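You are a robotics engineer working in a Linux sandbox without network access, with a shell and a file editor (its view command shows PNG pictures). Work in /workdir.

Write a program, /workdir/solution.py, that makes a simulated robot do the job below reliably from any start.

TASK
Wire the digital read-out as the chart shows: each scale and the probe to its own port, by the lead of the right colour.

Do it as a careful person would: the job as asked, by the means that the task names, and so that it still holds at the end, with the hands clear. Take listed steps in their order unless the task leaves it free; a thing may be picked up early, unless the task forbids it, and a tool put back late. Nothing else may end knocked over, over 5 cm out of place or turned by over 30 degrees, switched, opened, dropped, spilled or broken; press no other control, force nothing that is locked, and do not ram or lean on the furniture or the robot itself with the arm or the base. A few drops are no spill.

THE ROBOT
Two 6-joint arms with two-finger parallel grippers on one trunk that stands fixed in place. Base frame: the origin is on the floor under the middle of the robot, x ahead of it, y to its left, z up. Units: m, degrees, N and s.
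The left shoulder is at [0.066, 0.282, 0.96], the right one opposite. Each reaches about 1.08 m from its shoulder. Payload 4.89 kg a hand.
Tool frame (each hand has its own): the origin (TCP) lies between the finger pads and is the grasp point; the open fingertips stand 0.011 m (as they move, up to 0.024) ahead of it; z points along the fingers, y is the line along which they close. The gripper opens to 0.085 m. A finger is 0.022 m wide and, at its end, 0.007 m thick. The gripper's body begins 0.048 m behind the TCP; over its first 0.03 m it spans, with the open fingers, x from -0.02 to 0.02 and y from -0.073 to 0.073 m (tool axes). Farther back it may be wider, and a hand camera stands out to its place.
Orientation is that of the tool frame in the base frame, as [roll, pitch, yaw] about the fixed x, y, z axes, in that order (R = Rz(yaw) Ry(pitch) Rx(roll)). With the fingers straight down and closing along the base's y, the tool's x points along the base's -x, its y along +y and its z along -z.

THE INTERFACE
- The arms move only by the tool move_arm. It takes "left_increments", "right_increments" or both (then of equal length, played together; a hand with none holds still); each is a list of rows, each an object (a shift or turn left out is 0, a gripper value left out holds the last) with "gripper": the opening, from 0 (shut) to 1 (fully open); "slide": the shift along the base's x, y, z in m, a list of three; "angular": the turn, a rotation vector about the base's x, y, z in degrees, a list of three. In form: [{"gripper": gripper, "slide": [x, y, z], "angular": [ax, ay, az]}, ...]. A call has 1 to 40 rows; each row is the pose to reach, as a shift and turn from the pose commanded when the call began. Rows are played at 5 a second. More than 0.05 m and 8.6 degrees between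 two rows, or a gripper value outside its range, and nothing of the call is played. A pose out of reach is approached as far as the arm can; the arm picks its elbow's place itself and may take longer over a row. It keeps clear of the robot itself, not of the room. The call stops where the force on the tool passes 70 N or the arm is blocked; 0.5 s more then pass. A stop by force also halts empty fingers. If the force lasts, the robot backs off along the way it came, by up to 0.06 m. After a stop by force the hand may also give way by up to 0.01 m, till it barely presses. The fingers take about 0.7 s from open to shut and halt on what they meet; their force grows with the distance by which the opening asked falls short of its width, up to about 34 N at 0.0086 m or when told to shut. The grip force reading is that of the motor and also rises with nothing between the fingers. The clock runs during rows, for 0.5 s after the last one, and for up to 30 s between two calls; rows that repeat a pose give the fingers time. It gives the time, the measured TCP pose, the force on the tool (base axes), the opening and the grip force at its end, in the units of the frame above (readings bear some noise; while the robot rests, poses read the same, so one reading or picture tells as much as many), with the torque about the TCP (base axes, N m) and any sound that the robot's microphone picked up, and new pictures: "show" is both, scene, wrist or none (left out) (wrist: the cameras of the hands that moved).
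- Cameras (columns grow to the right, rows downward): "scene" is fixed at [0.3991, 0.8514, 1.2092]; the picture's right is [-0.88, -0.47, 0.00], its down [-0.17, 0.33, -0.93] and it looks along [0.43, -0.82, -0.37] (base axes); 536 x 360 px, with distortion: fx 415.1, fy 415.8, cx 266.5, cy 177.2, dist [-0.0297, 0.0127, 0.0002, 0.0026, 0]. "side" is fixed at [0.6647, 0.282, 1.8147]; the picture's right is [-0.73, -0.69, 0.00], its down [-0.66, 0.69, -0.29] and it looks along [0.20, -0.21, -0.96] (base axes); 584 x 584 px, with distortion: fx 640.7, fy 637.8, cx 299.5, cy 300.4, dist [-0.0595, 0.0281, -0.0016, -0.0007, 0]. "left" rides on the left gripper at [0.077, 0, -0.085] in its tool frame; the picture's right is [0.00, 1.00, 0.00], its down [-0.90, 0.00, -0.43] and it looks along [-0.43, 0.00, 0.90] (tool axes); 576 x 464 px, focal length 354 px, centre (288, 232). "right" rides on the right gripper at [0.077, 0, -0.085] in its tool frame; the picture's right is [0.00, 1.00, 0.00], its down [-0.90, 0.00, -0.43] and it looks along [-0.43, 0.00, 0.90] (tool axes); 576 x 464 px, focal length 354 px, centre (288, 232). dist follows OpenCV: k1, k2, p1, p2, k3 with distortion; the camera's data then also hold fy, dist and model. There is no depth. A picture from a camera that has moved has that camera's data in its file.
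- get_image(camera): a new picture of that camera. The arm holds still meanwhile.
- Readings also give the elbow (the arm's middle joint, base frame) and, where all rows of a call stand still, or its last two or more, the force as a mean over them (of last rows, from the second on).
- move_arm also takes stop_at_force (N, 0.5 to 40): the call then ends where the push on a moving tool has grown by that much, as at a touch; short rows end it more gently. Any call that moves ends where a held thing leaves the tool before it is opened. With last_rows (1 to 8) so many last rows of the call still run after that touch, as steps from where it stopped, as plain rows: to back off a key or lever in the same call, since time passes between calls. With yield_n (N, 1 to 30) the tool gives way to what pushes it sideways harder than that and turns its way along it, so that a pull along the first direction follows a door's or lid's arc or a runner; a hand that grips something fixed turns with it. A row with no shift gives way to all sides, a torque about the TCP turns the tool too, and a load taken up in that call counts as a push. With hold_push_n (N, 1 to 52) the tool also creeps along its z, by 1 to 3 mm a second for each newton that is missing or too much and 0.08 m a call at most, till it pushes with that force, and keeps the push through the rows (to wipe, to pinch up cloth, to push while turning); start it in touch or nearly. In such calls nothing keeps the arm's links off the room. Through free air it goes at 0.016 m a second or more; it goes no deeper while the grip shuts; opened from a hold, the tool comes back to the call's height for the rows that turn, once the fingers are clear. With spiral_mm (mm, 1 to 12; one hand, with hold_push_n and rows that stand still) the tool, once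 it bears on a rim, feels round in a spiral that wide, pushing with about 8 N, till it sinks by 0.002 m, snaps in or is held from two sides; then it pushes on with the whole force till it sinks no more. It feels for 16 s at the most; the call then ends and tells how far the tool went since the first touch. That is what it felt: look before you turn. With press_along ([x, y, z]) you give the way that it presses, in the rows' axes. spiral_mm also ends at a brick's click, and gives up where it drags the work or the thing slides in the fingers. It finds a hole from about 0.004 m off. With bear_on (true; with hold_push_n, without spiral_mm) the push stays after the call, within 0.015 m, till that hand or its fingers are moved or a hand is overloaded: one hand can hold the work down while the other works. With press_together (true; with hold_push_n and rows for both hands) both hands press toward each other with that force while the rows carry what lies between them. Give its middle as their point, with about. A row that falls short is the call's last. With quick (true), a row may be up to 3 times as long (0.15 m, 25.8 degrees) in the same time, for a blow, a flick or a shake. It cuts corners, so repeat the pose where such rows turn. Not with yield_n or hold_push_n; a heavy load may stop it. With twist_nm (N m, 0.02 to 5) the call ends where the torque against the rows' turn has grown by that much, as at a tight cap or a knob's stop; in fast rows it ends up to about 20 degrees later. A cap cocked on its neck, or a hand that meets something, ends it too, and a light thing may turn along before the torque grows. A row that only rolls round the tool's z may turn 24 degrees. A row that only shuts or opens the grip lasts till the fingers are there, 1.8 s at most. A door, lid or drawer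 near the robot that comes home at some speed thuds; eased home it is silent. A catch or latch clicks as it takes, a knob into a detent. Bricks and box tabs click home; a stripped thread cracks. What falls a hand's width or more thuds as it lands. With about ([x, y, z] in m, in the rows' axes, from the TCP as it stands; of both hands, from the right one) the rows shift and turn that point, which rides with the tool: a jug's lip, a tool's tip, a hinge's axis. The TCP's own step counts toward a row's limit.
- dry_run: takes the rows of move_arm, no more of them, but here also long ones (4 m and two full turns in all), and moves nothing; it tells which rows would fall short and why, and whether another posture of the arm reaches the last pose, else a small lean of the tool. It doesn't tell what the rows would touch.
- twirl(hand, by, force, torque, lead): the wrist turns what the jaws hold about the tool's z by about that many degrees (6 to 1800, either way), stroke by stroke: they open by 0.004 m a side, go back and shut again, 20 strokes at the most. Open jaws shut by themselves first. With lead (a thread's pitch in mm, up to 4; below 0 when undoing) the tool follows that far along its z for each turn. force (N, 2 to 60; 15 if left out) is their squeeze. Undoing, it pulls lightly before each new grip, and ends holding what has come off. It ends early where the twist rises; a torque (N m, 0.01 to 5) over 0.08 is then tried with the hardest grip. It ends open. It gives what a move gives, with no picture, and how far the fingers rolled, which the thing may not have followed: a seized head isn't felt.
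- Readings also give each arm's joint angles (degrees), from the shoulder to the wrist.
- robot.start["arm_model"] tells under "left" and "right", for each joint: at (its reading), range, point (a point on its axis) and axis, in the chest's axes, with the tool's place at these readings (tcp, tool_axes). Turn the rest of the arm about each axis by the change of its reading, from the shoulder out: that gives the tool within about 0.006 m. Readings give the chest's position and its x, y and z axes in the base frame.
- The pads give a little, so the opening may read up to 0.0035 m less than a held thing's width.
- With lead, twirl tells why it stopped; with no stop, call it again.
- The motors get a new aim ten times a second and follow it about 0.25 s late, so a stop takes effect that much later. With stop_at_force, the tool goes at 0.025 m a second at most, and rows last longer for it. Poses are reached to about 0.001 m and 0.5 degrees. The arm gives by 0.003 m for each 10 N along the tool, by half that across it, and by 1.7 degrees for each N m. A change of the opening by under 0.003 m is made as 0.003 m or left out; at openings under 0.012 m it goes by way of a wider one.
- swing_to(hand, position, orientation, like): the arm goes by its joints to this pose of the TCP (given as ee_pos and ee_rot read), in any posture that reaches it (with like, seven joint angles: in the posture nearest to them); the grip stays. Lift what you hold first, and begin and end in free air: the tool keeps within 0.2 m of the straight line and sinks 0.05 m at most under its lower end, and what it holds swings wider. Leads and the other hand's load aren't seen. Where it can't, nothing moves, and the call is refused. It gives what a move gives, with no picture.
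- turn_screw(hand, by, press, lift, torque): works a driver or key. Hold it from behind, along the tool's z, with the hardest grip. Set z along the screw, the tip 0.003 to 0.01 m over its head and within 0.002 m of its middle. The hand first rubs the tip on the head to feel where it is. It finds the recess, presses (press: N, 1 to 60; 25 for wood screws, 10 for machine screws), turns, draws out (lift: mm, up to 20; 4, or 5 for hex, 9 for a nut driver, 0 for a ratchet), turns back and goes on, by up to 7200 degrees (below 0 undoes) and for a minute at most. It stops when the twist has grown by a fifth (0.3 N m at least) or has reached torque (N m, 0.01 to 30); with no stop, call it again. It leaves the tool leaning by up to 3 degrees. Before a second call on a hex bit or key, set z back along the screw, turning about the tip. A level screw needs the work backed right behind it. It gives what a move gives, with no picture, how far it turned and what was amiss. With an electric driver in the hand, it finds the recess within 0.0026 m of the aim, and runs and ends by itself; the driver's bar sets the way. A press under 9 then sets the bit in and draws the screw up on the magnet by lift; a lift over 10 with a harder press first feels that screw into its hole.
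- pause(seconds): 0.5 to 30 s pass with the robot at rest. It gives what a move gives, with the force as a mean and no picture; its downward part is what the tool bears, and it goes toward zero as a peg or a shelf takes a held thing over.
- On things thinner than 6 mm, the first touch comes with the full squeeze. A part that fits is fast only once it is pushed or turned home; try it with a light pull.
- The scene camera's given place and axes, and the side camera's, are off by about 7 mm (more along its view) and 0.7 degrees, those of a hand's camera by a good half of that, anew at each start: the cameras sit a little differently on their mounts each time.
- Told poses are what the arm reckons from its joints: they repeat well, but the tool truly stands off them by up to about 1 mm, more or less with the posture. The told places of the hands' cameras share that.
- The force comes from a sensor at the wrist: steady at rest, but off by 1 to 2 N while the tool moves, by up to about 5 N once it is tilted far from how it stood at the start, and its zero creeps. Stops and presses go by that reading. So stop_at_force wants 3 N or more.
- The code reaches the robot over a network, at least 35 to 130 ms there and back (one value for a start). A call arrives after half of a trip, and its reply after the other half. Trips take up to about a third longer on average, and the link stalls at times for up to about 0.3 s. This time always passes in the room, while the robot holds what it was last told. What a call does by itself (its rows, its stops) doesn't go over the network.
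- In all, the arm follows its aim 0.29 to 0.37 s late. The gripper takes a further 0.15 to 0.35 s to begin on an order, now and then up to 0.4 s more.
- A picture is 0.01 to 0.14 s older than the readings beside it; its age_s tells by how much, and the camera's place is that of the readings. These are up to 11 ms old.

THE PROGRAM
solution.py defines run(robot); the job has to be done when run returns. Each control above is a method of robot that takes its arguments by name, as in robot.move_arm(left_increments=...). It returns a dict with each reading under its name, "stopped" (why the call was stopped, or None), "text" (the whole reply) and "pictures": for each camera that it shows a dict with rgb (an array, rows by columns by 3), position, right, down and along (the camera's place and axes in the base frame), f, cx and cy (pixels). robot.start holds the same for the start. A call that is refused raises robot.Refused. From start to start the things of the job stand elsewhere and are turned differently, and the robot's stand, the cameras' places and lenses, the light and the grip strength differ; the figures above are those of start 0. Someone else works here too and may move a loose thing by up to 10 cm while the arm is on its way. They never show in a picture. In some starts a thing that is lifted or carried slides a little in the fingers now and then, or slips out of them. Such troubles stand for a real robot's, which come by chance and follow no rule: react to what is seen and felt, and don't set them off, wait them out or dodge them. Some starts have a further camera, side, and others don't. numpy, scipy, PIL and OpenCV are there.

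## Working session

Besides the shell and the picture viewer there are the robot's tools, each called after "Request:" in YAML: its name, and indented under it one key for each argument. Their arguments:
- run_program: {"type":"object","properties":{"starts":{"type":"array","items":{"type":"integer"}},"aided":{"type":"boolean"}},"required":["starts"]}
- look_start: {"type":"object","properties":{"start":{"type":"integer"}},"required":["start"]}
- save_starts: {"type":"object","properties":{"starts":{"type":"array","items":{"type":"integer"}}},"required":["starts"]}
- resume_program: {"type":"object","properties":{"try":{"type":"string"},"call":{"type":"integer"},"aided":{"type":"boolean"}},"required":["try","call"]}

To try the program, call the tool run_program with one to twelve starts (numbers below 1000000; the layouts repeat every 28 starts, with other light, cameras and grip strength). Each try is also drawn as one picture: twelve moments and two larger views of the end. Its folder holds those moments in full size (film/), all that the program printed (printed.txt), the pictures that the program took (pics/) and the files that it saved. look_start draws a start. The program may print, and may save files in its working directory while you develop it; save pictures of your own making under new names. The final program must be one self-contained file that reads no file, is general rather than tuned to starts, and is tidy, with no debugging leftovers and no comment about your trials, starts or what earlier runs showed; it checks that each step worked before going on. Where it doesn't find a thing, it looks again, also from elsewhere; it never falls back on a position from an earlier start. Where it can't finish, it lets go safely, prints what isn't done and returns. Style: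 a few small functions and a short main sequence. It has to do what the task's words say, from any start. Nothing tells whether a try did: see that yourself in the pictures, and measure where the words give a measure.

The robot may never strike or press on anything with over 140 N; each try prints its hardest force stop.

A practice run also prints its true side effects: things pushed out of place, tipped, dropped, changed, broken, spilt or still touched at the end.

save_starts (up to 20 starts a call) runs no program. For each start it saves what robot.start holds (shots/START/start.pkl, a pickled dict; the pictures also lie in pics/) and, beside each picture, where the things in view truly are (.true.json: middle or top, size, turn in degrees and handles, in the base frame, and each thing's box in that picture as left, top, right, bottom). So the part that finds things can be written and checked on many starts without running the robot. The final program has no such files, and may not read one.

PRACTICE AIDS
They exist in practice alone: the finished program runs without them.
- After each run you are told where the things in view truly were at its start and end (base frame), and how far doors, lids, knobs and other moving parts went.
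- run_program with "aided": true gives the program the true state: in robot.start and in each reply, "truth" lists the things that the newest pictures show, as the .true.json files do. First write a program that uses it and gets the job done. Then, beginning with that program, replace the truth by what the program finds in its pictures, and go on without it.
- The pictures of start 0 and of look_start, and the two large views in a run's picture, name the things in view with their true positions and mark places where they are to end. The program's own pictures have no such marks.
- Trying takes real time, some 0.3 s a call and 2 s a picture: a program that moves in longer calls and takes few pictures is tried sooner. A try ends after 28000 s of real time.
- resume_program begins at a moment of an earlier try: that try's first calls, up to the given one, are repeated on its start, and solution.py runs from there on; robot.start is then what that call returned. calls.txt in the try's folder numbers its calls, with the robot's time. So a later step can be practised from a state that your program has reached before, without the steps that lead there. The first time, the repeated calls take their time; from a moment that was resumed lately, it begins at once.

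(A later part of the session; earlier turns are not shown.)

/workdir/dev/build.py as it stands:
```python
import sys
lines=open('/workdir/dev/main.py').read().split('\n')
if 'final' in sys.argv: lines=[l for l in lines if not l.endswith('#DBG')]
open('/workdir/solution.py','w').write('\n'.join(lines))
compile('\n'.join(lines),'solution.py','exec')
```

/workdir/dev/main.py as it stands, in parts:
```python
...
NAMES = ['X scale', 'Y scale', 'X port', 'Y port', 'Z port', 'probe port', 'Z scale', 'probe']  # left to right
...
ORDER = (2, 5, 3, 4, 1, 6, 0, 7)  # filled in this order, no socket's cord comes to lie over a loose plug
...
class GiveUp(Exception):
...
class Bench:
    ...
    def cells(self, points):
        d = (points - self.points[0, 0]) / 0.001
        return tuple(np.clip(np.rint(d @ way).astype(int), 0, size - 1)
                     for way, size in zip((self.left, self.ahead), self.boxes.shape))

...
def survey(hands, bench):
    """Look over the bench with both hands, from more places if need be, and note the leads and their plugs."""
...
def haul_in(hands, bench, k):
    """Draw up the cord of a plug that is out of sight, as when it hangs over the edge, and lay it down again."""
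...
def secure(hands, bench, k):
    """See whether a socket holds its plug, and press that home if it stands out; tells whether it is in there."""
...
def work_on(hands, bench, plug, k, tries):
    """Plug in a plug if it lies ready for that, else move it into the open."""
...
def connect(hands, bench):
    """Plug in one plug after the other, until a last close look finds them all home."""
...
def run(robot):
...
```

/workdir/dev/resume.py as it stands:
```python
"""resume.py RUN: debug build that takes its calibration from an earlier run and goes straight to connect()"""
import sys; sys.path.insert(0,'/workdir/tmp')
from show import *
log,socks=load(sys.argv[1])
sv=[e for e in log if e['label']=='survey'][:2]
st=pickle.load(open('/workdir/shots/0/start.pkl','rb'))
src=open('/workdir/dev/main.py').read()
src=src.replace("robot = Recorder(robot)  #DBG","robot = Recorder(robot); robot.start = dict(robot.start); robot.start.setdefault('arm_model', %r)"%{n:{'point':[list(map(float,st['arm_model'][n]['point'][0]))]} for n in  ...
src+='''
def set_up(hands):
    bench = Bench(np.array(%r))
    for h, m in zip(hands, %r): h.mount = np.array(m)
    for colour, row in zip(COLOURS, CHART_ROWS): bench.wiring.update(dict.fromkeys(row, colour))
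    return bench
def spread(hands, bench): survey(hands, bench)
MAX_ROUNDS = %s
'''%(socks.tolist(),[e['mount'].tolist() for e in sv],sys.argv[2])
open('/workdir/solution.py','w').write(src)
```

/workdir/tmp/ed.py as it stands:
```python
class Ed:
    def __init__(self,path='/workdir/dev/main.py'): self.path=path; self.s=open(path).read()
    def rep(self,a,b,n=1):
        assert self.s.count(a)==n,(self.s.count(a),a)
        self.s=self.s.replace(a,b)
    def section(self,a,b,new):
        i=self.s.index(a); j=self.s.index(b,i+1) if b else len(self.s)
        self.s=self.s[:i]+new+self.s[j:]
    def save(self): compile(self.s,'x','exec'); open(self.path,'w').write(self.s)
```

View /workdir/tmp/a.png

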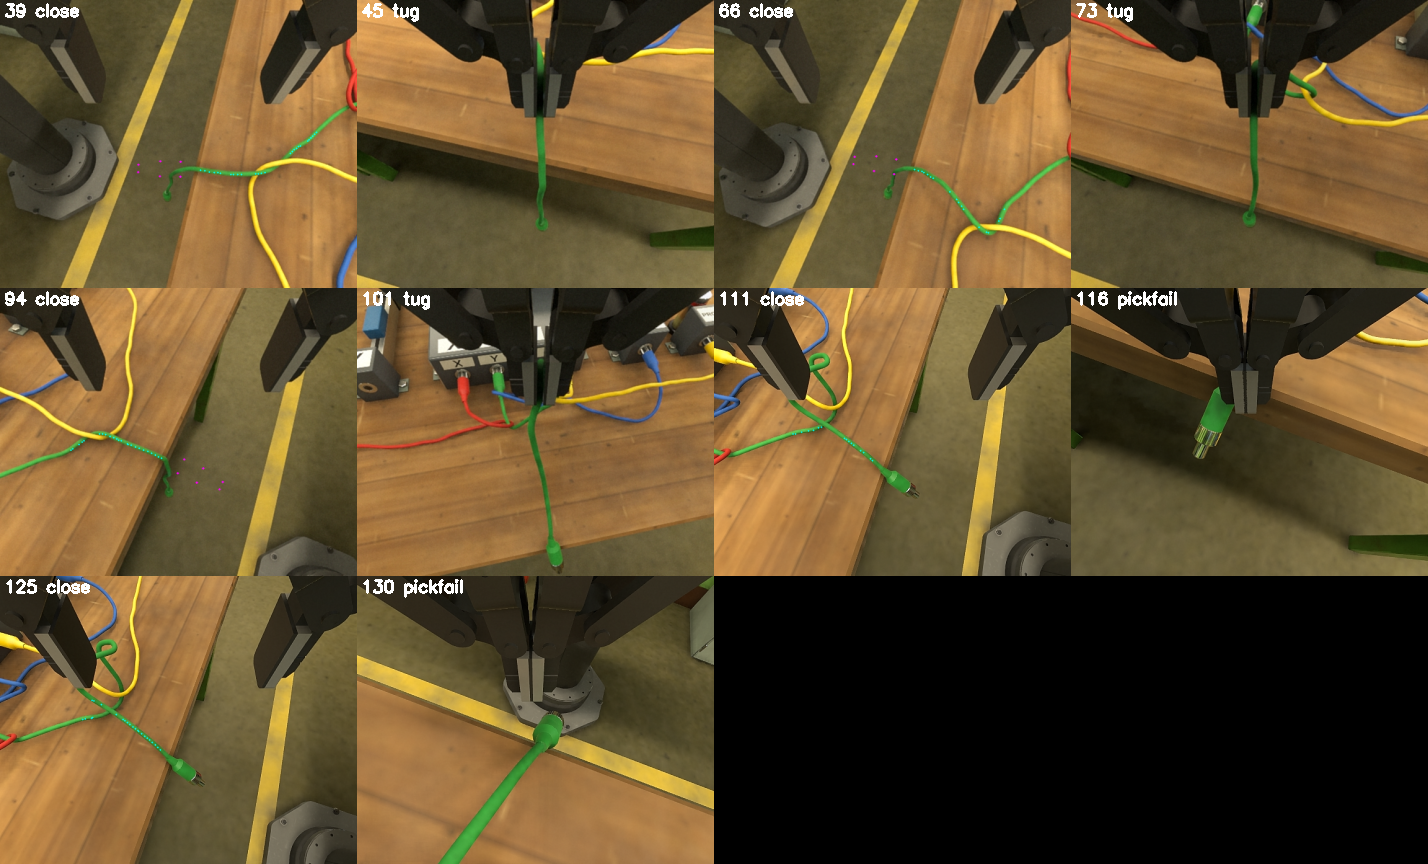

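```bash
cd /workdir && python - <<'E'
import sys; sys.path.insert(0,'/workdir/tmp')
from ed import Ed
e=Ed()
e.section("def next_to_plug","def tug_grasps",'''def plug_for(bench, k):
    """The loose plug that belongs in a socket, the left one for the left socket; None if it is not in sight."""
    free = [j for j, colour in bench.wiring.items() if colour == bench.wiring[k] and j not in bench.seated]
    plugs = [plug for plug in bench.loose if plug.colour == bench.wiring[k]]
    middle = np.mean([plug.pos for plug in plugs] if len(plugs) == 2 else bench.sockets[free], axis=0)
    return next((plug for plug in plugs if k == (min(free) if plug.pos[1] >= middle[1] else max(free))), None)


''')
e.section("def connect(","def run(",'''def connect(hands, bench):
    """Fill the sockets until a last close look finds all plugs home; one that keeps failing waits for the others."""
    tries = Counter()
    for _ in range(MAX_ROUNDS):
        if empty := [k for k in ORDER if k not in bench.seated]:
            k = min(empty, key=lambda k: tries[k] // 3)
            tries[k] += 1
            if plug := plug_for(bench, k):
                work_on(hands, bench, plug, k, tries[k])
            elif not secure(hands, bench, k):
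                haul_in(hands, bench, k)
        elif all([secure(hands, bench, k) and bench.home[k] for k in range(len(NAMES))]):
            return
        survey(hands, bench)
    raise GiveUp('too many tries')


''')
e.rep("    return sorted((fit for fit in found if fit[0] > 0.56), key=first, reverse=True)","    return sorted((fit for fit in found if fit[0] > 0.56 and bench.top[bench.cells(fit[1].pos)]), key=first, reverse=True)")
e.save()
E
python dev/resume.py 011_start6 20
```

```text
(no output)
```

Request:
resume_program:
  try: "011_start6"
  call: 134
  aided: true

```text
start 6: the program ran to its end; ended at 1258 s after 433 calls; force stops 0; side effects: none; picture: runs/014_start6/film.png
truly, at the start (base frame, m): red lead middle [0.765, 0.024, 0.745]; red plug middle [0.732, 0.276, 0.748], turned -4.0 degrees; red plug middle [0.816, -0.227, 0.748], turned -175.0 degrees; green lead middle [0.622, -0.035, 0.743]; green plug middle [0.632, 0.224, 0.748], turned -2.0 degrees; green plug middle [0.612, -0.294, 0.748], turned 177.0 degrees; blue lead middle [0.783, -0.052, 0.747]; blue plug middle [0.801, 0.203, 0.748], turned 170.0 degrees; blue plug middle [0.861, -0.285, 0.75], turned 5.0 degrees; yellow lead middle [0.7, -0.177, 0.744]; yellow plug middle [0.744, 0.072, 0.753], turned -177.0 degrees; yellow plug middle [0.744, -0.427, 0.748], turned 18.0 degrees
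truly, at the end (base frame, m): red lead middle [0.769, 0.124, 0.763]; red plug middle [0.83, 0.305, 0.774], turned -89.0 degrees; red plug middle [0.83, 0.058, 0.774], turned 90.0 degrees; green lead middle [0.771, 0.074, 0.773]; green plug middle [0.83, 0.195, 0.774], turned 90.0 degrees; green plug middle [0.83, 0.006, 0.773], turned 115.0 degrees; blue lead middle [0.7, -0.123, 0.762]; blue plug middle [0.83, -0.046, 0.774], turned -90.0 degrees; blue plug middle [0.83, -0.235, 0.774], turned -90.0 degrees; yellow lead middle [0.738, -0.169, 0.766]; yellow plug middle [0.83, -0.097, 0.774], turned -92.0 degrees; yellow plug middle [0.83, -0.345, 0.774], turned -91.0 degrees
RESULT t 1251.2
```

```bash
cd /workdir && tmp/brief.sh 014_start6 | cut -c1-170; python dev/build.py
```

```text
== 014_start6
survey doubts 3 0.8593407345629007 s-0.3 survey doubts 5 0.8304660682900848 s-0.4 (7 seen) (7 seen) (7 seen)
r r(-27,-196,-85)>2 #21 TUG 33 roll 0 [-77. 47.] 0.0 w3.2 (7 seen) (7 seen) (7 seen)
r r(-100,-153,-83)>2 #46 TUG 8 roll 0 [-77. 28.] 0.0 w15.3 (7 seen) (7 seen) (7 seen)
l r(-177,-137,-109)>2 #71 tilt-7 h-1.1 h0.0 p4.1 p-1.3 s-0.4 (7 seen) (7 seen) (7 seen)
l b(-47,194,76)>4 #104 TUG 66 roll 0 [-45. -69.] 0.0 w4.1 (7 seen) (7 seen) (7 seen)
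r b(-79,115,48)>4 #129 h-1.1 h-0.7 p4.4 p-0.8! s-0.2 (7 seen) (7 seen) (7 seen) s8.6
r g(-281,-117,-149)>haul #166 ~169 w3.6 (7 seen) (7 seen) (7 seen) s5.7
r g(-264,-188,-98)>haul #195 w3.6 (7 seen) (7 seen) (7 seen) s8.1
r g(-271,-173,-112)>haul #224 w3.2 ~233 ~234 (7 seen) (7 seen) (7 seen)
r b(-93,-342,-71)>6 #251 h-1.6 h-2.2(0.69#262) p4.5 p-0.3 s-0.4 (7 seen) (7 seen) (7 seen)
l r(-63,265,116)>0 #284 h-0.9 h-0.8 p4.8 p-0.2 s-0.3 (7 seen) (7 seen) (7 seen)
r y(-202,-245,-70)>7 #317 h-1.0 h-2.3 p6.9 p1.2 s-1.
l g(-268,5,-172)>1 NOT THERE #342 TUG 16 roll 10 [92. 73.] 0.0 w0.0 PICK FAILED #347 (7 seen) (7 seen) (7 seen) s0.
r g(-289,-18,-140)>haul #367 w6.4 ~376
l g(-229,15,-144)>1 #385 tilt-6 h0.2 h-0.3 p3.9 p-0.8 s-0.7 s-0.2 s-0.7 s-0.6 s-0.2 s-0.3 s0. s-0.5 s-1.3 RESULT t 1251.2 All four leads are connected as the chart show
```

Request:
run_program:
  starts: [8,11,12,13,14,15,16,17,18,19]
  aided: true

```text
start 8: the program ran to its end; ended at 798 s after 377 calls; force stops 0; side effects: none; picture: runs/015_start8/film.png
truly, at the start (base frame, m): red lead middle [0.754, 0.034, 0.743]; red plug middle [0.751, 0.293, 0.748], turned -180.0 degrees; red plug middle [0.756, -0.225, 0.748], turned 1.0 degrees; green lead middle [0.701, 0.078, 0.744]; green plug middle [0.704, 0.336, 0.748], turned 177.0 degrees; green plug middle [0.687, -0.179, 0.748], turned -14.0 degrees; blue lead middle [0.796, -0.114, 0.743]; blue plug middle [0.802, 0.145, 0.748], turned 179.0 degrees; blue plug middle [0.79, -0.373, 0.748], turned -1.0 degrees; yellow lead middle [0.678, -0.044, 0.743]; yellow plug middle [0.639, 0.207, 0.748], turned -156.0 degrees; yellow plug middle [0.66, -0.301, 0.748], turned -5.0 degrees
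truly, at the end (base frame, m): red lead middle [0.7, 0.181, 0.755]; red plug middle [0.83, 0.305, 0.774], turned -69.0 degrees; red plug middle [0.83, 0.058, 0.774], turned 99.0 degrees; green lead middle [0.694, 0.101, 0.755]; green plug middle [0.83, 0.195, 0.774], turned 54.0 degrees; green plug middle [0.83, 0.006, 0.774], turned 94.0 degrees; blue lead middle [0.693, -0.138, 0.755]; blue plug middle [0.83, -0.046, 0.774], turned -82.0 degrees; blue plug middle [0.83, -0.235, 0.774], turned -93.0 degrees; yellow lead middle [0.7, -0.219, 0.756]; yellow plug middle [0.83, -0.098, 0.774], turned -80.0 degrees; yellow plug middle [0.83, -0.345, 0.774], turned -95.0 degrees
RESULT t 792.2

start 11: the program ran to its end; ended at 869 s after 394 calls; force stops 0; side effects: none; picture: runs/015_start11/film.png
truly, at the start (base frame, m): red lead middle [0.744, 0.147, 0.743]; red plug middle [0.745, 0.406, 0.748], turned 180.0 degrees; red plug middle [0.743, -0.112, 0.748], turned 0.0 degrees; green lead middle [0.652, 0.194, 0.743]; green plug middle [0.689, 0.451, 0.748], turned -8.0 degrees; green plug middle [0.615, -0.062, 0.748], turned 171.0 degrees; blue lead middle [0.802, 0.1, 0.743]; blue plug middle [0.792, 0.359, 0.748], turned -178.0 degrees; blue plug middle [0.812, -0.158, 0.748], turned 2.0 degrees; yellow lead middle [0.711, 0.044, 0.743]; yellow plug middle [0.733, 0.302, 0.748], turned 175.0 degrees; yellow plug middle [0.688, -0.214, 0.748], turned -5.0 degrees
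truly, at the end (base frame, m): red lead middle [0.7, 0.281, 0.755]; red plug middle [0.83, 0.405, 0.774], turned -88.0 degrees; red plug middle [0.83, 0.158, 0.774], turned 101.0 degrees; green lead middle [0.694, 0.202, 0.756]; green plug middle [0.83, 0.295, 0.774], turned -88.0 degrees; green plug middle [0.83, 0.106, 0.774], turned 100.0 degrees; blue lead middle [0.694, -0.035, 0.756]; blue plug middle [0.83, 0.054, 0.774], turned 87.0 degrees; blue plug middle [0.83, -0.135, 0.774], turned 111.0 degrees; yellow lead middle [0.7, -0.12, 0.755]; yellow plug middle [0.83, 0.002, 0.774], turned -81.0 degrees; yellow plug middle [0.83, -0.245, 0.774], turned -108.0 degrees
RESULT t 862.4

start 12: the program ran to its end; ended at 1022 s after 480 calls; force stops 0; side effects: none; picture: runs/015_start12/film.png
truly, at the start (base frame, m): red lead middle [0.753, -0.102, 0.75]; red plug middle [0.739, 0.157, 0.748], turned -1.0 degrees; red plug middle [0.746, -0.359, 0.748], turned 173.0 degrees; green lead middle [0.652, -0.133, 0.743]; green plug middle [0.652, 0.126, 0.748], turned 0.0 degrees; green plug middle [0.652, -0.392, 0.748], turned 179.0 degrees; blue lead middle [0.788, -0.231, 0.744]; blue plug middle [0.812, 0.026, 0.748], turned 167.0 degrees; blue plug middle [0.785, -0.49, 0.748], turned -1.0 degrees; yellow lead middle [0.782, -0.052, 0.745]; yellow plug middle [0.801, 0.204, 0.748], turned 2.0 degrees; yellow plug middle [0.708, -0.297, 0.748], turned 159.0 degrees
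truly, at the end (base frame, m): red lead middle [0.7, 0.082, 0.755]; red plug middle [0.83, 0.205, 0.774], turned -85.0 degrees; red plug middle [0.83, -0.042, 0.774], turned 107.0 degrees; green lead middle [0.693, 0.002, 0.755]; green plug middle [0.83, 0.095, 0.774], turned -81.0 degrees; green plug middle [0.83, -0.094, 0.774], turned 108.0 degrees; blue lead middle [0.693, -0.24, 0.756]; blue plug middle [0.83, -0.146, 0.774], turned -87.0 degrees; blue plug middle [0.83, -0.335, 0.773], turned -98.0 degrees; yellow lead middle [0.7, -0.318, 0.756]; yellow plug middle [0.83, -0.198, 0.774], turned -87.0 degrees; yellow plug middle [0.83, -0.445, 0.774], turned -91.0 degrees
RESULT t 1015.4

start 13: the program ran to its end; ended at 1406 s after 684 calls; force stops 0; side effects: none; picture: runs/015_start13/film.png
truly, at the start (base frame, m): red lead middle [0.772, -0.033, 0.744]; red plug middle [0.878, 0.193, 0.748], turned -43.0 degrees; red plug middle [0.751, -0.288, 0.748], turned -179.0 degrees; green lead middle [0.73, 0.171, 0.743]; green plug middle [0.794, 0.421, 0.748], turned -12.0 degrees; green plug middle [0.637, -0.069, 0.748], turned -158.0 degrees; blue lead middle [0.798, -0.03, 0.743]; blue plug middle [0.78, 0.228, 0.748], turned -176.0 degrees; blue plug middle [0.816, -0.289, 0.748], turned 4.0 degrees; yellow lead middle [0.673, -0.056, 0.743]; yellow plug middle [0.647, 0.201, 0.748], turned -174.0 degrees; yellow plug middle [0.7, -0.314, 0.748], turned 6.0 degrees
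truly, at the end (base frame, m): red lead middle [0.727, 0.222, 0.779]; red plug middle [0.83, 0.355, 0.774], turned 92.0 degrees; red plug middle [0.829, 0.108, 0.774], turned -95.0 degrees; green lead middle [0.694, 0.153, 0.757]; green plug middle [0.83, 0.245, 0.774], turned -114.0 degrees; green plug middle [0.83, 0.056, 0.774], turned 94.0 degrees; blue lead middle [0.694, -0.087, 0.754]; blue plug middle [0.83, 0.004, 0.774], turned -40.0 degrees; blue plug middle [0.83, -0.185, 0.774], turned -103.0 degrees; yellow lead middle [0.7, -0.169, 0.755]; yellow plug middle [0.83, -0.048, 0.774], turned -77.0 degrees; yellow plug middle [0.83, -0.295, 0.773], turned 122.0 degrees
RESULT t 1399.3

start 14: the program ran to its end; ended at 926 s after 411 calls; force stops 0; side effects: none; picture: runs/015_start14/film.png
truly, at the start (base frame, m): red lead middle [0.749, 0.085, 0.743]; red plug middle [0.752, 0.344, 0.748], turned 179.0 degrees; red plug middle [0.745, -0.173, 0.748], turned -1.0 degrees; green lead middle [0.65, 0.095, 0.743]; green plug middle [0.63, 0.353, 0.748], turned 4.0 degrees; green plug middle [0.669, -0.164, 0.748], turned -177.0 degrees; blue lead middle [0.806, 0.038, 0.743]; blue plug middle [0.793, 0.297, 0.748], turned -178.0 degrees; blue plug middle [0.817, -0.221, 0.748], turned 173.0 degrees; yellow lead middle [0.772, -0.112, 0.744]; yellow plug middle [0.684, 0.13, 0.748], turned 26.0 degrees; yellow plug middle [0.807, -0.366, 0.748], turned -179.0 degrees
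truly, at the end (base frame, m): red lead middle [0.7, 0.181, 0.755]; red plug middle [0.83, 0.305, 0.774], turned -90.0 degrees; red plug middle [0.83, 0.058, 0.774], turned -92.0 degrees; green lead middle [0.694, 0.102, 0.756]; green plug middle [0.83, 0.195, 0.774], turned -88.0 degrees; green plug middle [0.83, 0.006, 0.774], turned 101.0 degrees; blue lead middle [0.694, -0.134, 0.756]; blue plug middle [0.83, -0.046, 0.774], turned -80.0 degrees; blue plug middle [0.83, -0.235, 0.774], turned -91.0 degrees; yellow lead middle [0.701, -0.226, 0.754]; yellow plug middle [0.83, -0.098, 0.774], turned 85.0 degrees; yellow plug middle [0.83, -0.345, 0.774], turned -97.0 degrees
RESULT t 919.2

start 15: the program ran to its end; ended at 1199 s after 561 calls; force stops 0; side effects: none; picture: runs/015_start15/film.png
truly, at the start (base frame, m): red lead middle [0.751, -0.026, 0.743]; red plug middle [0.751, 0.233, 0.748], turned -179.0 degrees; red plug middle [0.735, -0.284, 0.748], turned -1.0 degrees; green lead middle [0.715, 0.026, 0.75]; green plug middle [0.815, 0.264, 0.748], turned 159.0 degrees; green plug middle [0.676, -0.225, 0.748], turned 3.0 degrees; blue lead middle [0.777, -0.168, 0.743]; blue plug middle [0.776, 0.091, 0.748], turned -180.0 degrees; blue plug middle [0.778, -0.427, 0.748], turned 1.0 degrees; yellow lead middle [0.685, -0.15, 0.743]; yellow plug middle [0.698, 0.108, 0.748], turned 177.0 degrees; yellow plug middle [0.671, -0.408, 0.748], turned -4.0 degrees
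truly, at the end (base frame, m): red lead middle [0.7, 0.132, 0.754]; red plug middle [0.83, 0.255, 0.774], turned -77.0 degrees; red plug middle [0.83, 0.008, 0.774], turned 108.0 degrees; green lead middle [0.759, 0.088, 0.757]; green plug middle [0.83, 0.145, 0.774], turned -90.0 degrees; green plug middle [0.83, -0.044, 0.774], turned 90.0 degrees; blue lead middle [0.693, -0.188, 0.756]; blue plug middle [0.83, -0.096, 0.774], turned 68.0 degrees; blue plug middle [0.83, -0.285, 0.774], turned -93.0 degrees; yellow lead middle [0.7, -0.271, 0.755]; yellow plug middle [0.83, -0.148, 0.774], turned 79.0 degrees; yellow plug middle [0.83, -0.395, 0.774], turned 133.0 degrees
RESULT t 1192.3

start 16: the program ran to its end; ended at 920 s after 443 calls; force stops 0; side effects: none; picture: runs/015_start16/film.png
truly, at the start (base frame, m): red lead middle [0.756, 0.118, 0.743]; red plug middle [0.779, 0.376, 0.748], turned 175.0 degrees; red plug middle [0.734, -0.14, 0.748], turned -5.0 degrees; green lead middle [0.646, 0.053, 0.744]; green plug middle [0.621, 0.311, 0.748], turned 6.0 degrees; green plug middle [0.692, -0.2, 0.748], turned -72.0 degrees; blue lead middle [0.779, -0.007, 0.743]; blue plug middle [0.796, 0.251, 0.748], turned 176.0 degrees; blue plug middle [0.762, -0.266, 0.748], turned -4.0 degrees; yellow lead middle [0.677, -0.027, 0.743]; yellow plug middle [0.69, 0.232, 0.748], turned 177.0 degrees; yellow plug middle [0.663, -0.286, 0.748], turned -2.0 degrees
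truly, at the end (base frame, m): red lead middle [0.7, 0.231, 0.754]; red plug middle [0.83, 0.355, 0.773], turned -65.0 degrees; red plug middle [0.83, 0.108, 0.774], turned 100.0 degrees; green lead middle [0.693, 0.151, 0.755]; green plug middle [0.83, 0.245, 0.774], turned -84.0 degrees; green plug middle [0.83, 0.056, 0.774], turned 100.0 degrees; blue lead middle [0.693, -0.087, 0.755]; blue plug middle [0.83, 0.004, 0.774], turned -88.0 degrees; blue plug middle [0.83, -0.185, 0.774], turned -92.0 degrees; yellow lead middle [0.7, -0.172, 0.756]; yellow plug middle [0.83, -0.048, 0.774], turned -51.0 degrees; yellow plug middle [0.83, -0.295, 0.774], turned 93.0 degrees
RESULT t 913.5

start 17: the program ran to its end; ended at 818 s after 394 calls; force stops 0; side effects: none; picture: runs/015_start17/film.png
truly, at the start (base frame, m): red lead middle [0.779, 0.07, 0.743]; red plug middle [0.807, 0.328, 0.748], turned 174.0 degrees; red plug middle [0.751, -0.187, 0.748], turned -6.0 degrees; green lead middle [0.636, -0.02, 0.743]; green plug middle [0.647, 0.239, 0.748], turned -2.0 degrees; green plug middle [0.625, -0.279, 0.748], turned 177.0 degrees; blue lead middle [0.796, -0.128, 0.743]; blue plug middle [0.822, 0.13, 0.748], turned 174.0 degrees; blue plug middle [0.771, -0.385, 0.748], turned -5.0 degrees; yellow lead middle [0.74, -0.016, 0.743]; yellow plug middle [0.779, 0.24, 0.748], turned 171.0 degrees; yellow plug middle [0.703, -0.273, 0.748], turned -8.0 degrees
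truly, at the end (base frame, m): red lead middle [0.7, 0.181, 0.755]; red plug middle [0.83, 0.305, 0.774], turned -81.0 degrees; red plug middle [0.83, 0.058, 0.774], turned 120.0 degrees; green lead middle [0.693, 0.102, 0.755]; green plug middle [0.83, 0.195, 0.774], turned -75.0 degrees; green plug middle [0.83, 0.006, 0.774], turned 101.0 degrees; blue lead middle [0.694, -0.136, 0.756]; blue plug middle [0.83, -0.046, 0.774], turned -52.0 degrees; blue plug middle [0.83, -0.235, 0.774], turned 92.0 degrees; yellow lead middle [0.7, -0.22, 0.755]; yellow plug middle [0.83, -0.098, 0.774], turned -43.0 degrees; yellow plug middle [0.83, -0.345, 0.774], turned -106.0 degrees
RESULT t 812.0

start 18: the program ran to its end; ended at 959 s after 428 calls; force stops 0; side effects: none; picture: runs/015_start18/film.png
truly, at the start (base frame, m): red lead middle [0.826, 0.126, 0.743]; red plug middle [0.797, 0.38, 0.748], turned -2.0 degrees; red plug middle [0.863, -0.127, 0.748], turned 1.0 degrees; green lead middle [0.717, 0.18, 0.743]; green plug middle [0.749, 0.438, 0.748], turned -7.0 degrees; green plug middle [0.686, -0.077, 0.748], turned 172.0 degrees; blue lead middle [0.817, -0.063, 0.744]; blue plug middle [0.854, 0.18, 0.748], turned -69.0 degrees; blue plug middle [0.869, -0.312, 0.748], turned 11.0 degrees; yellow lead middle [0.748, 0.104, 0.744]; yellow plug middle [0.712, 0.359, 0.748], turned -120.0 degrees; yellow plug middle [0.764, -0.154, 0.748], turned 3.0 degrees
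truly, at the end (base frame, m): red lead middle [0.75, 0.281, 0.755]; red plug middle [0.88, 0.405, 0.774], turned -75.0 degrees; red plug middle [0.88, 0.158, 0.774], turned 93.0 degrees; green lead middle [0.743, 0.202, 0.755]; green plug middle [0.88, 0.295, 0.774], turned -78.0 degrees; green plug middle [0.88, 0.106, 0.774], turned 97.0 degrees; blue lead middle [0.743, -0.037, 0.755]; blue plug middle [0.88, 0.054, 0.774], turned -86.0 degrees; blue plug middle [0.88, -0.135, 0.774], turned -91.0 degrees; yellow lead middle [0.751, -0.119, 0.755]; yellow plug middle [0.88, 0.002, 0.774], turned 87.0 degrees; yellow plug middle [0.88, -0.245, 0.774], turned 93.0 degrees
RESULT t 951.8

start 19: the program ran to its end; ended at 898 s after 428 calls; force stops 0; side effects: none; picture: runs/015_start19/film.png
truly, at the start (base frame, m): red lead middle [0.744, -0.071, 0.743]; red plug middle [0.736, 0.189, 0.748], turned -179.0 degrees; red plug middle [0.751, -0.329, 0.748], turned 2.0 degrees; green lead middle [0.683, -0.052, 0.744]; green plug middle [0.702, 0.205, 0.748], turned -8.0 degrees; green plug middle [0.656, -0.307, 0.748], turned 169.0 degrees; blue lead middle [0.784, -0.197, 0.743]; blue plug middle [0.774, 0.062, 0.748], turned -178.0 degrees; blue plug middle [0.795, -0.456, 0.748], turned 3.0 degrees; yellow lead middle [0.693, -0.207, 0.744]; yellow plug middle [0.726, 0.048, 0.748], turned 172.0 degrees; yellow plug middle [0.67, -0.464, 0.748], turned -10.0 degrees
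truly, at the end (base frame, m): red lead middle [0.7, 0.081, 0.755]; red plug middle [0.83, 0.205, 0.774], turned -69.0 degrees; red plug middle [0.83, -0.042, 0.774], turned 97.0 degrees; green lead middle [0.693, 0.002, 0.755]; green plug middle [0.83, 0.095, 0.774], turned -80.0 degrees; green plug middle [0.83, -0.094, 0.774], turned -158.0 degrees; blue lead middle [0.693, -0.235, 0.756]; blue plug middle [0.83, -0.146, 0.774], turned -89.0 degrees; blue plug middle [0.83, -0.335, 0.774], turned -91.0 degrees; yellow lead middle [0.699, -0.321, 0.756]; yellow plug middle [0.829, -0.198, 0.773], turned -87.0 degrees; yellow plug middle [0.83, -0.445, 0.774], turned -92.0 degrees
RESULT t 891.4
```

```bash
cd /workdir && cat > tmp/odd.sh <<'E'
#!/bin/bash
# only the rounds in which something unusual happened
for d in "$@"; do tmp/brief.sh $d > tmp/b.txt; echo "$(head -1 tmp/b.txt) rounds $(($(wc -l < tmp/b.txt)-1))"; tail -n +2 tmp/b.txt | grep -E '~|FAIL|NO|BACK|SPIRAL|SHOULDER|haul|doubts|tilt|\(0\.|Not' | sed 's/ RESULT.*//; s/\( (7 seen)\)\+/ (7)/' | cut -c1-150; done
E
chmod +x tmp/odd.sh; tmp/odd.sh $(cd runs; ls -d 015_*)
```

```text
== 015_start11 rounds 14
== 015_start12 rounds 19
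l r(-104,484,75)>0 #390 h-0.9 ~398 BACK
== 015_start13 rounds 24
l r(27,155,50)>out #120 NO TUG GRASP
l r(27,155,49)>out #127 NO TUG GRASP
l r(-158,222,162)>haul #379 w3.6 ~385 (7) s0.
l r(-207,117,141)>haul #407 ~410 PICK FAILED #411 (7) s0.
l r(-201,112,153)>haul #431 w0.0 PICK FAILED #436 (7)
l r(-201,108,158)>haul #489 ~492 PICK FAILED #493 (7) s0.
l r(85,182,12)>haul #513 w4.4 (7) s0.
l r(-215,92,-180)>haul #542 ~545 PICK FAILED #546 (7) s0.
l r(-208,114,140)>haul #566 ~569 PICK FAILED #570 (7) s0.
l r(-216,92,-178)>haul #590 ~593 w3.2 ~596 (7) s0.
l r(80,203,36)>haul #618 w4.0
== 015_start14 rounds 15
== 015_start15 rounds 23
l g(-113,-15,-133)>3 #248 tilt-15 TUG 0 roll 0 [22. 27.] 0.0 w15.1
l g(-90,9,-138)>3 #267 tilt-19 TUG 16 roll 0 [-24. 26.] 0.0 ~277 ~278
r b(-91,-82,89)>4 #287 h-1.3 h-0.9(0.67#298) p3.9 p-0.8 s-0.7
l g(-130,43,-157)>3 #473 tilt-16 TUG 16 roll 10 [ 25. -30.] 0.0 ~483 ~484
l g(-102,11,-161)>3 #493 tilt-17 TUG 9 roll -10 [-38. 2.] 0.0 ~503 ~504
l g(-140,14,-159)>3 #513 tilt-12 w15.1 h0.8 h0.8 p4.9 p-0.4 s-0.2 s0.6 s-0.8 s0.2 s-0.6 s-0.5 s-0.2 s-0.7 s-0.1
== 015_start16 rounds 17
r y(-179,-306,-93)>out #86 TUG 0 roll 0 [ 3. -191.] 0.0 ~91
r y(-179,-319,-91)>out #135 TUG 0 roll 0 [ 3. -178.] 0.0 ~138
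r b(-127,-448,-77)>6 #345 h-2.1 h-2.5(0.70#356) p5.6 p-0.6 s-0.6
== 015_start17 rounds 14
== 015_start18 rounds 16
== 015_start19 rounds 16
r y(-104,9,106)>5 #213 tilt-8 h-0.2 h-0.7 p4.6 p0.2 s-0.8
r b(-93,-39,79)>4 #280 tilt-14 w15.2 h-0.5 h-0.7 p4.9 p-1.3 s-0.7
r b(-115,-440,-80)>6 #330 h-0.8 h-0.7(0.66#341) p4.1 p-0.6 s-0.4
== 015_start8 rounds 13
```

```bash
cd /workdir && tmp/brief.sh 015_start13 | sed 's/\( (7 seen)\)\+/ (7)/' | cut -c1-110 | head -16; python tmp/show.py 015_start13 4 0.62 66 67 120 124 379 387 407 411 513 618 645 646
```

```text
== 015_start13
r y(-145,-334,-84)>out #69 TUG 0 roll 0 [ 4. -164.] 0.0
l g(-51,380,76)>out #86 TUG 8 roll 0 [-54. 117.] 0.0
r b(-29,-308,-86)>out #103 TUG 32 roll 0 [ -64. -189.] 0.0 w3.2
l r(27,155,50)>out #120 NO TUG GRASP
l r(27,155,49)>out #127 NO TUG GRASP
r r(-93,-315,-86)>2 #134 TUG 3 roll 10 [-96. 93.] 0.0
l r(-195,-245,-103)>2 #151 h-1.0 h-1.0 p4.2 p-0.1 s0. (7)
r y(-183,50,115)>5 #184 TUG 16 roll 0 [ 41. -94.] 0.0 (7)
r y(-141,-45,115)>5 #209 h0.7 h-0.4 p5.3 p0.2 s-0.1 (7)
l g(-183,7,-110)>3 #242 h-0.2 h-1.7 p5.9 p0.7 s-0.5 (7)
r b(-91,-6,92)>4 #275 h0.1 h-0.4 p4.4 p-0.2! s-0.4 (7)
l g(-121,430,77)>1 #309 h-0.1 h-0.8 p5.5 p0.1 s-0.6 (7)
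r b(-90,-435,-80)>6 #342 h0.2 h0.0 p4.9 p-1.0! s0.1 (7) s0.
l r(-158,222,162)>haul #379 w3.6 ~385 (7) s0.
l r(-207,117,141)>haul #407 ~410 PICK FAILED #411 (7) s0.
8
```

View /workdir/tmp/a.png

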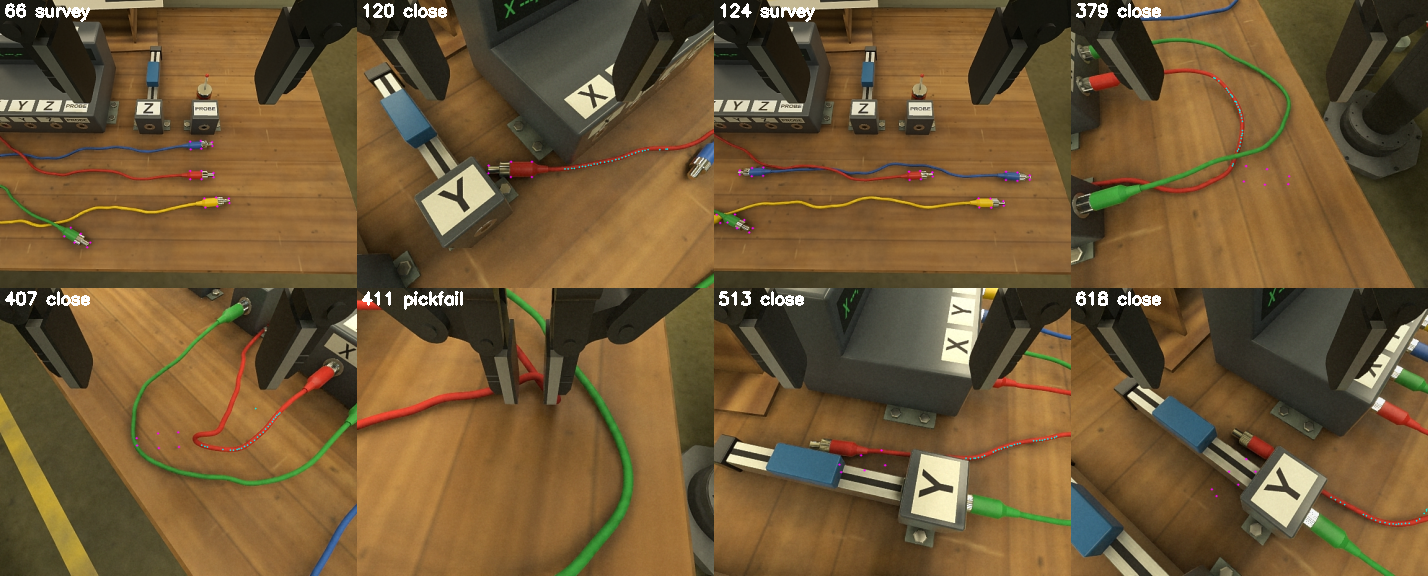

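```bash
cd /workdir && tmp/brief.sh 015_start15 | sed 's/\( (7 seen)\)\+/ (7)/' | cut -c1-100 | head -14; grep -h "~" runs/015_start15/trace.txt runs/015_start16/trace.txt | cut -c1-190; python tmp/show.py 015_start15 4 0.62 65 66 248 250 257 267 269 278 473 484 504 513
```

```text
== 015_start15
r b(-66,-346,-89)>out #69 TUG 0 roll 0 [ -40. -150.] 0.0
r y(-172,-328,-94)>out #86 TUG 0 roll 0 [ -5. -169.] 0.0
l r(-91,293,90)>out #103 TUG 0 roll 0 [-11. 204.] 0.0
l g(-36,326,73)>out #120 TUG 7 roll 20 [-128. 171.] 0.0
r b(-71,-2,85)>in #137 TUG 42 roll 0 [-22. -75.] 0.0 w3.6
l r(-99,7,-89)>2 #154 h-0.5 h0.2 p4.8 p-1.0! s0.2
r y(-176,55,112)>5 #180 TUG 7 roll 20 [ 72. -50.] 0.0
r y(-103,7,112)>5 #197 TUG 7 roll 20 [-37. -13.] 0.0
r y(-147,-2,109)>5 #214 TUG 18 roll 20 [-29. 10.] 0.0
l g(-178,-50,-119)>3 #231 TUG 8 roll 0 [60. 46.] 0.0
l g(-113,-15,-133)>3 #248 tilt-15 TUG 0 roll 0 [22. 27.] 0.0 w15.1
l g(-90,9,-138)>3 #267 tilt-19 TUG 16 roll 0 [-24. 26.] 0.0 ~277 ~278
r b(-91,-82,89)>4 #287 h-1.3 h-0.9(0.67#298) p3.9 p-0.8 s-0.7
   ~ 277 left [ 0.718 -0.041  0.768 -2.165  0.     0.   ] [ 0.718 -0.041  0.772 -2.168 -0.002 -0.   ] [-0.5, -0.6, 0.2] stopped in row 19 (left hand): the force on the tool changed by as muc
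   ~ 278 left [ 0.718 -0.041  0.768 -2.168 -0.002 -0.   ] [ 0.719 -0.041  0.772 -2.168 -0.002 -0.   ] [-0.3, -0.3, 0.3] stopped in row 2 (left hand): the force on the tool changed by as much
   ~ 483 left [ 0.727 -0.064  0.768  0.571  0.     0.175] [ 0.727 -0.063  0.772  0.569  0.     0.175] [0.2, 0.3, -0.1] stopped in row 19 (left hand): the force on the tool changed by as much
   ~ 484 left [ 0.727 -0.063  0.768  0.569  0.     0.175] [ 0.727 -0.063  0.772  0.569  0.     0.175] [0.4, 0.0, 0.0] stopped in row 2 (left hand): the force on the tool changed by as much a
   ~ 503 left [ 0.711 -0.051  0.768 -2.593  0.    -0.175] [ 0.712 -0.051  0.772 -2.592  0.    -0.175] [0.2, 0.1, 0.6] stopped in row 18 (left hand): the force on the tool changed by as much 
   ~ 504 left [ 0.712 -0.051  0.768 -2.592  0.    -0.175] [ 0.712 -0.051  0.771 -2.594  0.005 -0.175] [0.1, 0.1, 0.2] stopped in row 2 (left hand): the force on the tool changed by as much a
   ~ 91 right [ 0.664 -0.277  0.849  1.53   0.     0.   ] [ 0.664 -0.277  0.847  1.529  0.    -0.002] [0.3, 0.5, 0.4] stopped in row 6 (right hand): the held thing left the tool; the command
   ~ 138 right [ 0.663 -0.29   0.763  1.559  0.     0.   ] [ 0.663 -0.29   0.764  1.562  0.     0.002] [0.4, 0.2, 0.7] stopped in row 12 (right hand): the force on the tool changed by as muc
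9
```

View /workdir/tmp/a.png

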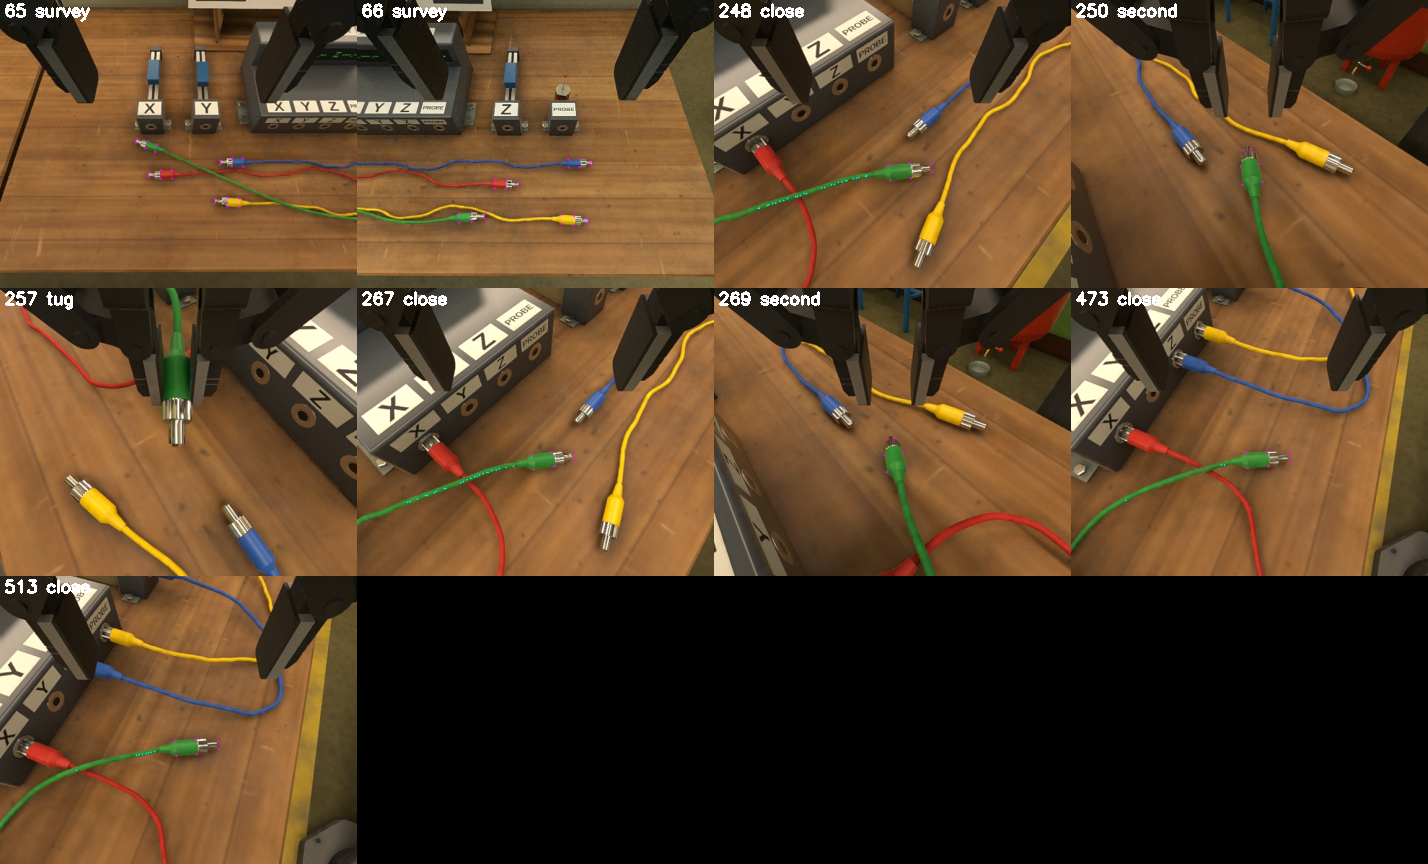

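```bash
cd /workdir && python tmp/show.py 015_start15 4 0.62 close tug n=135-245
```

```text
11
```

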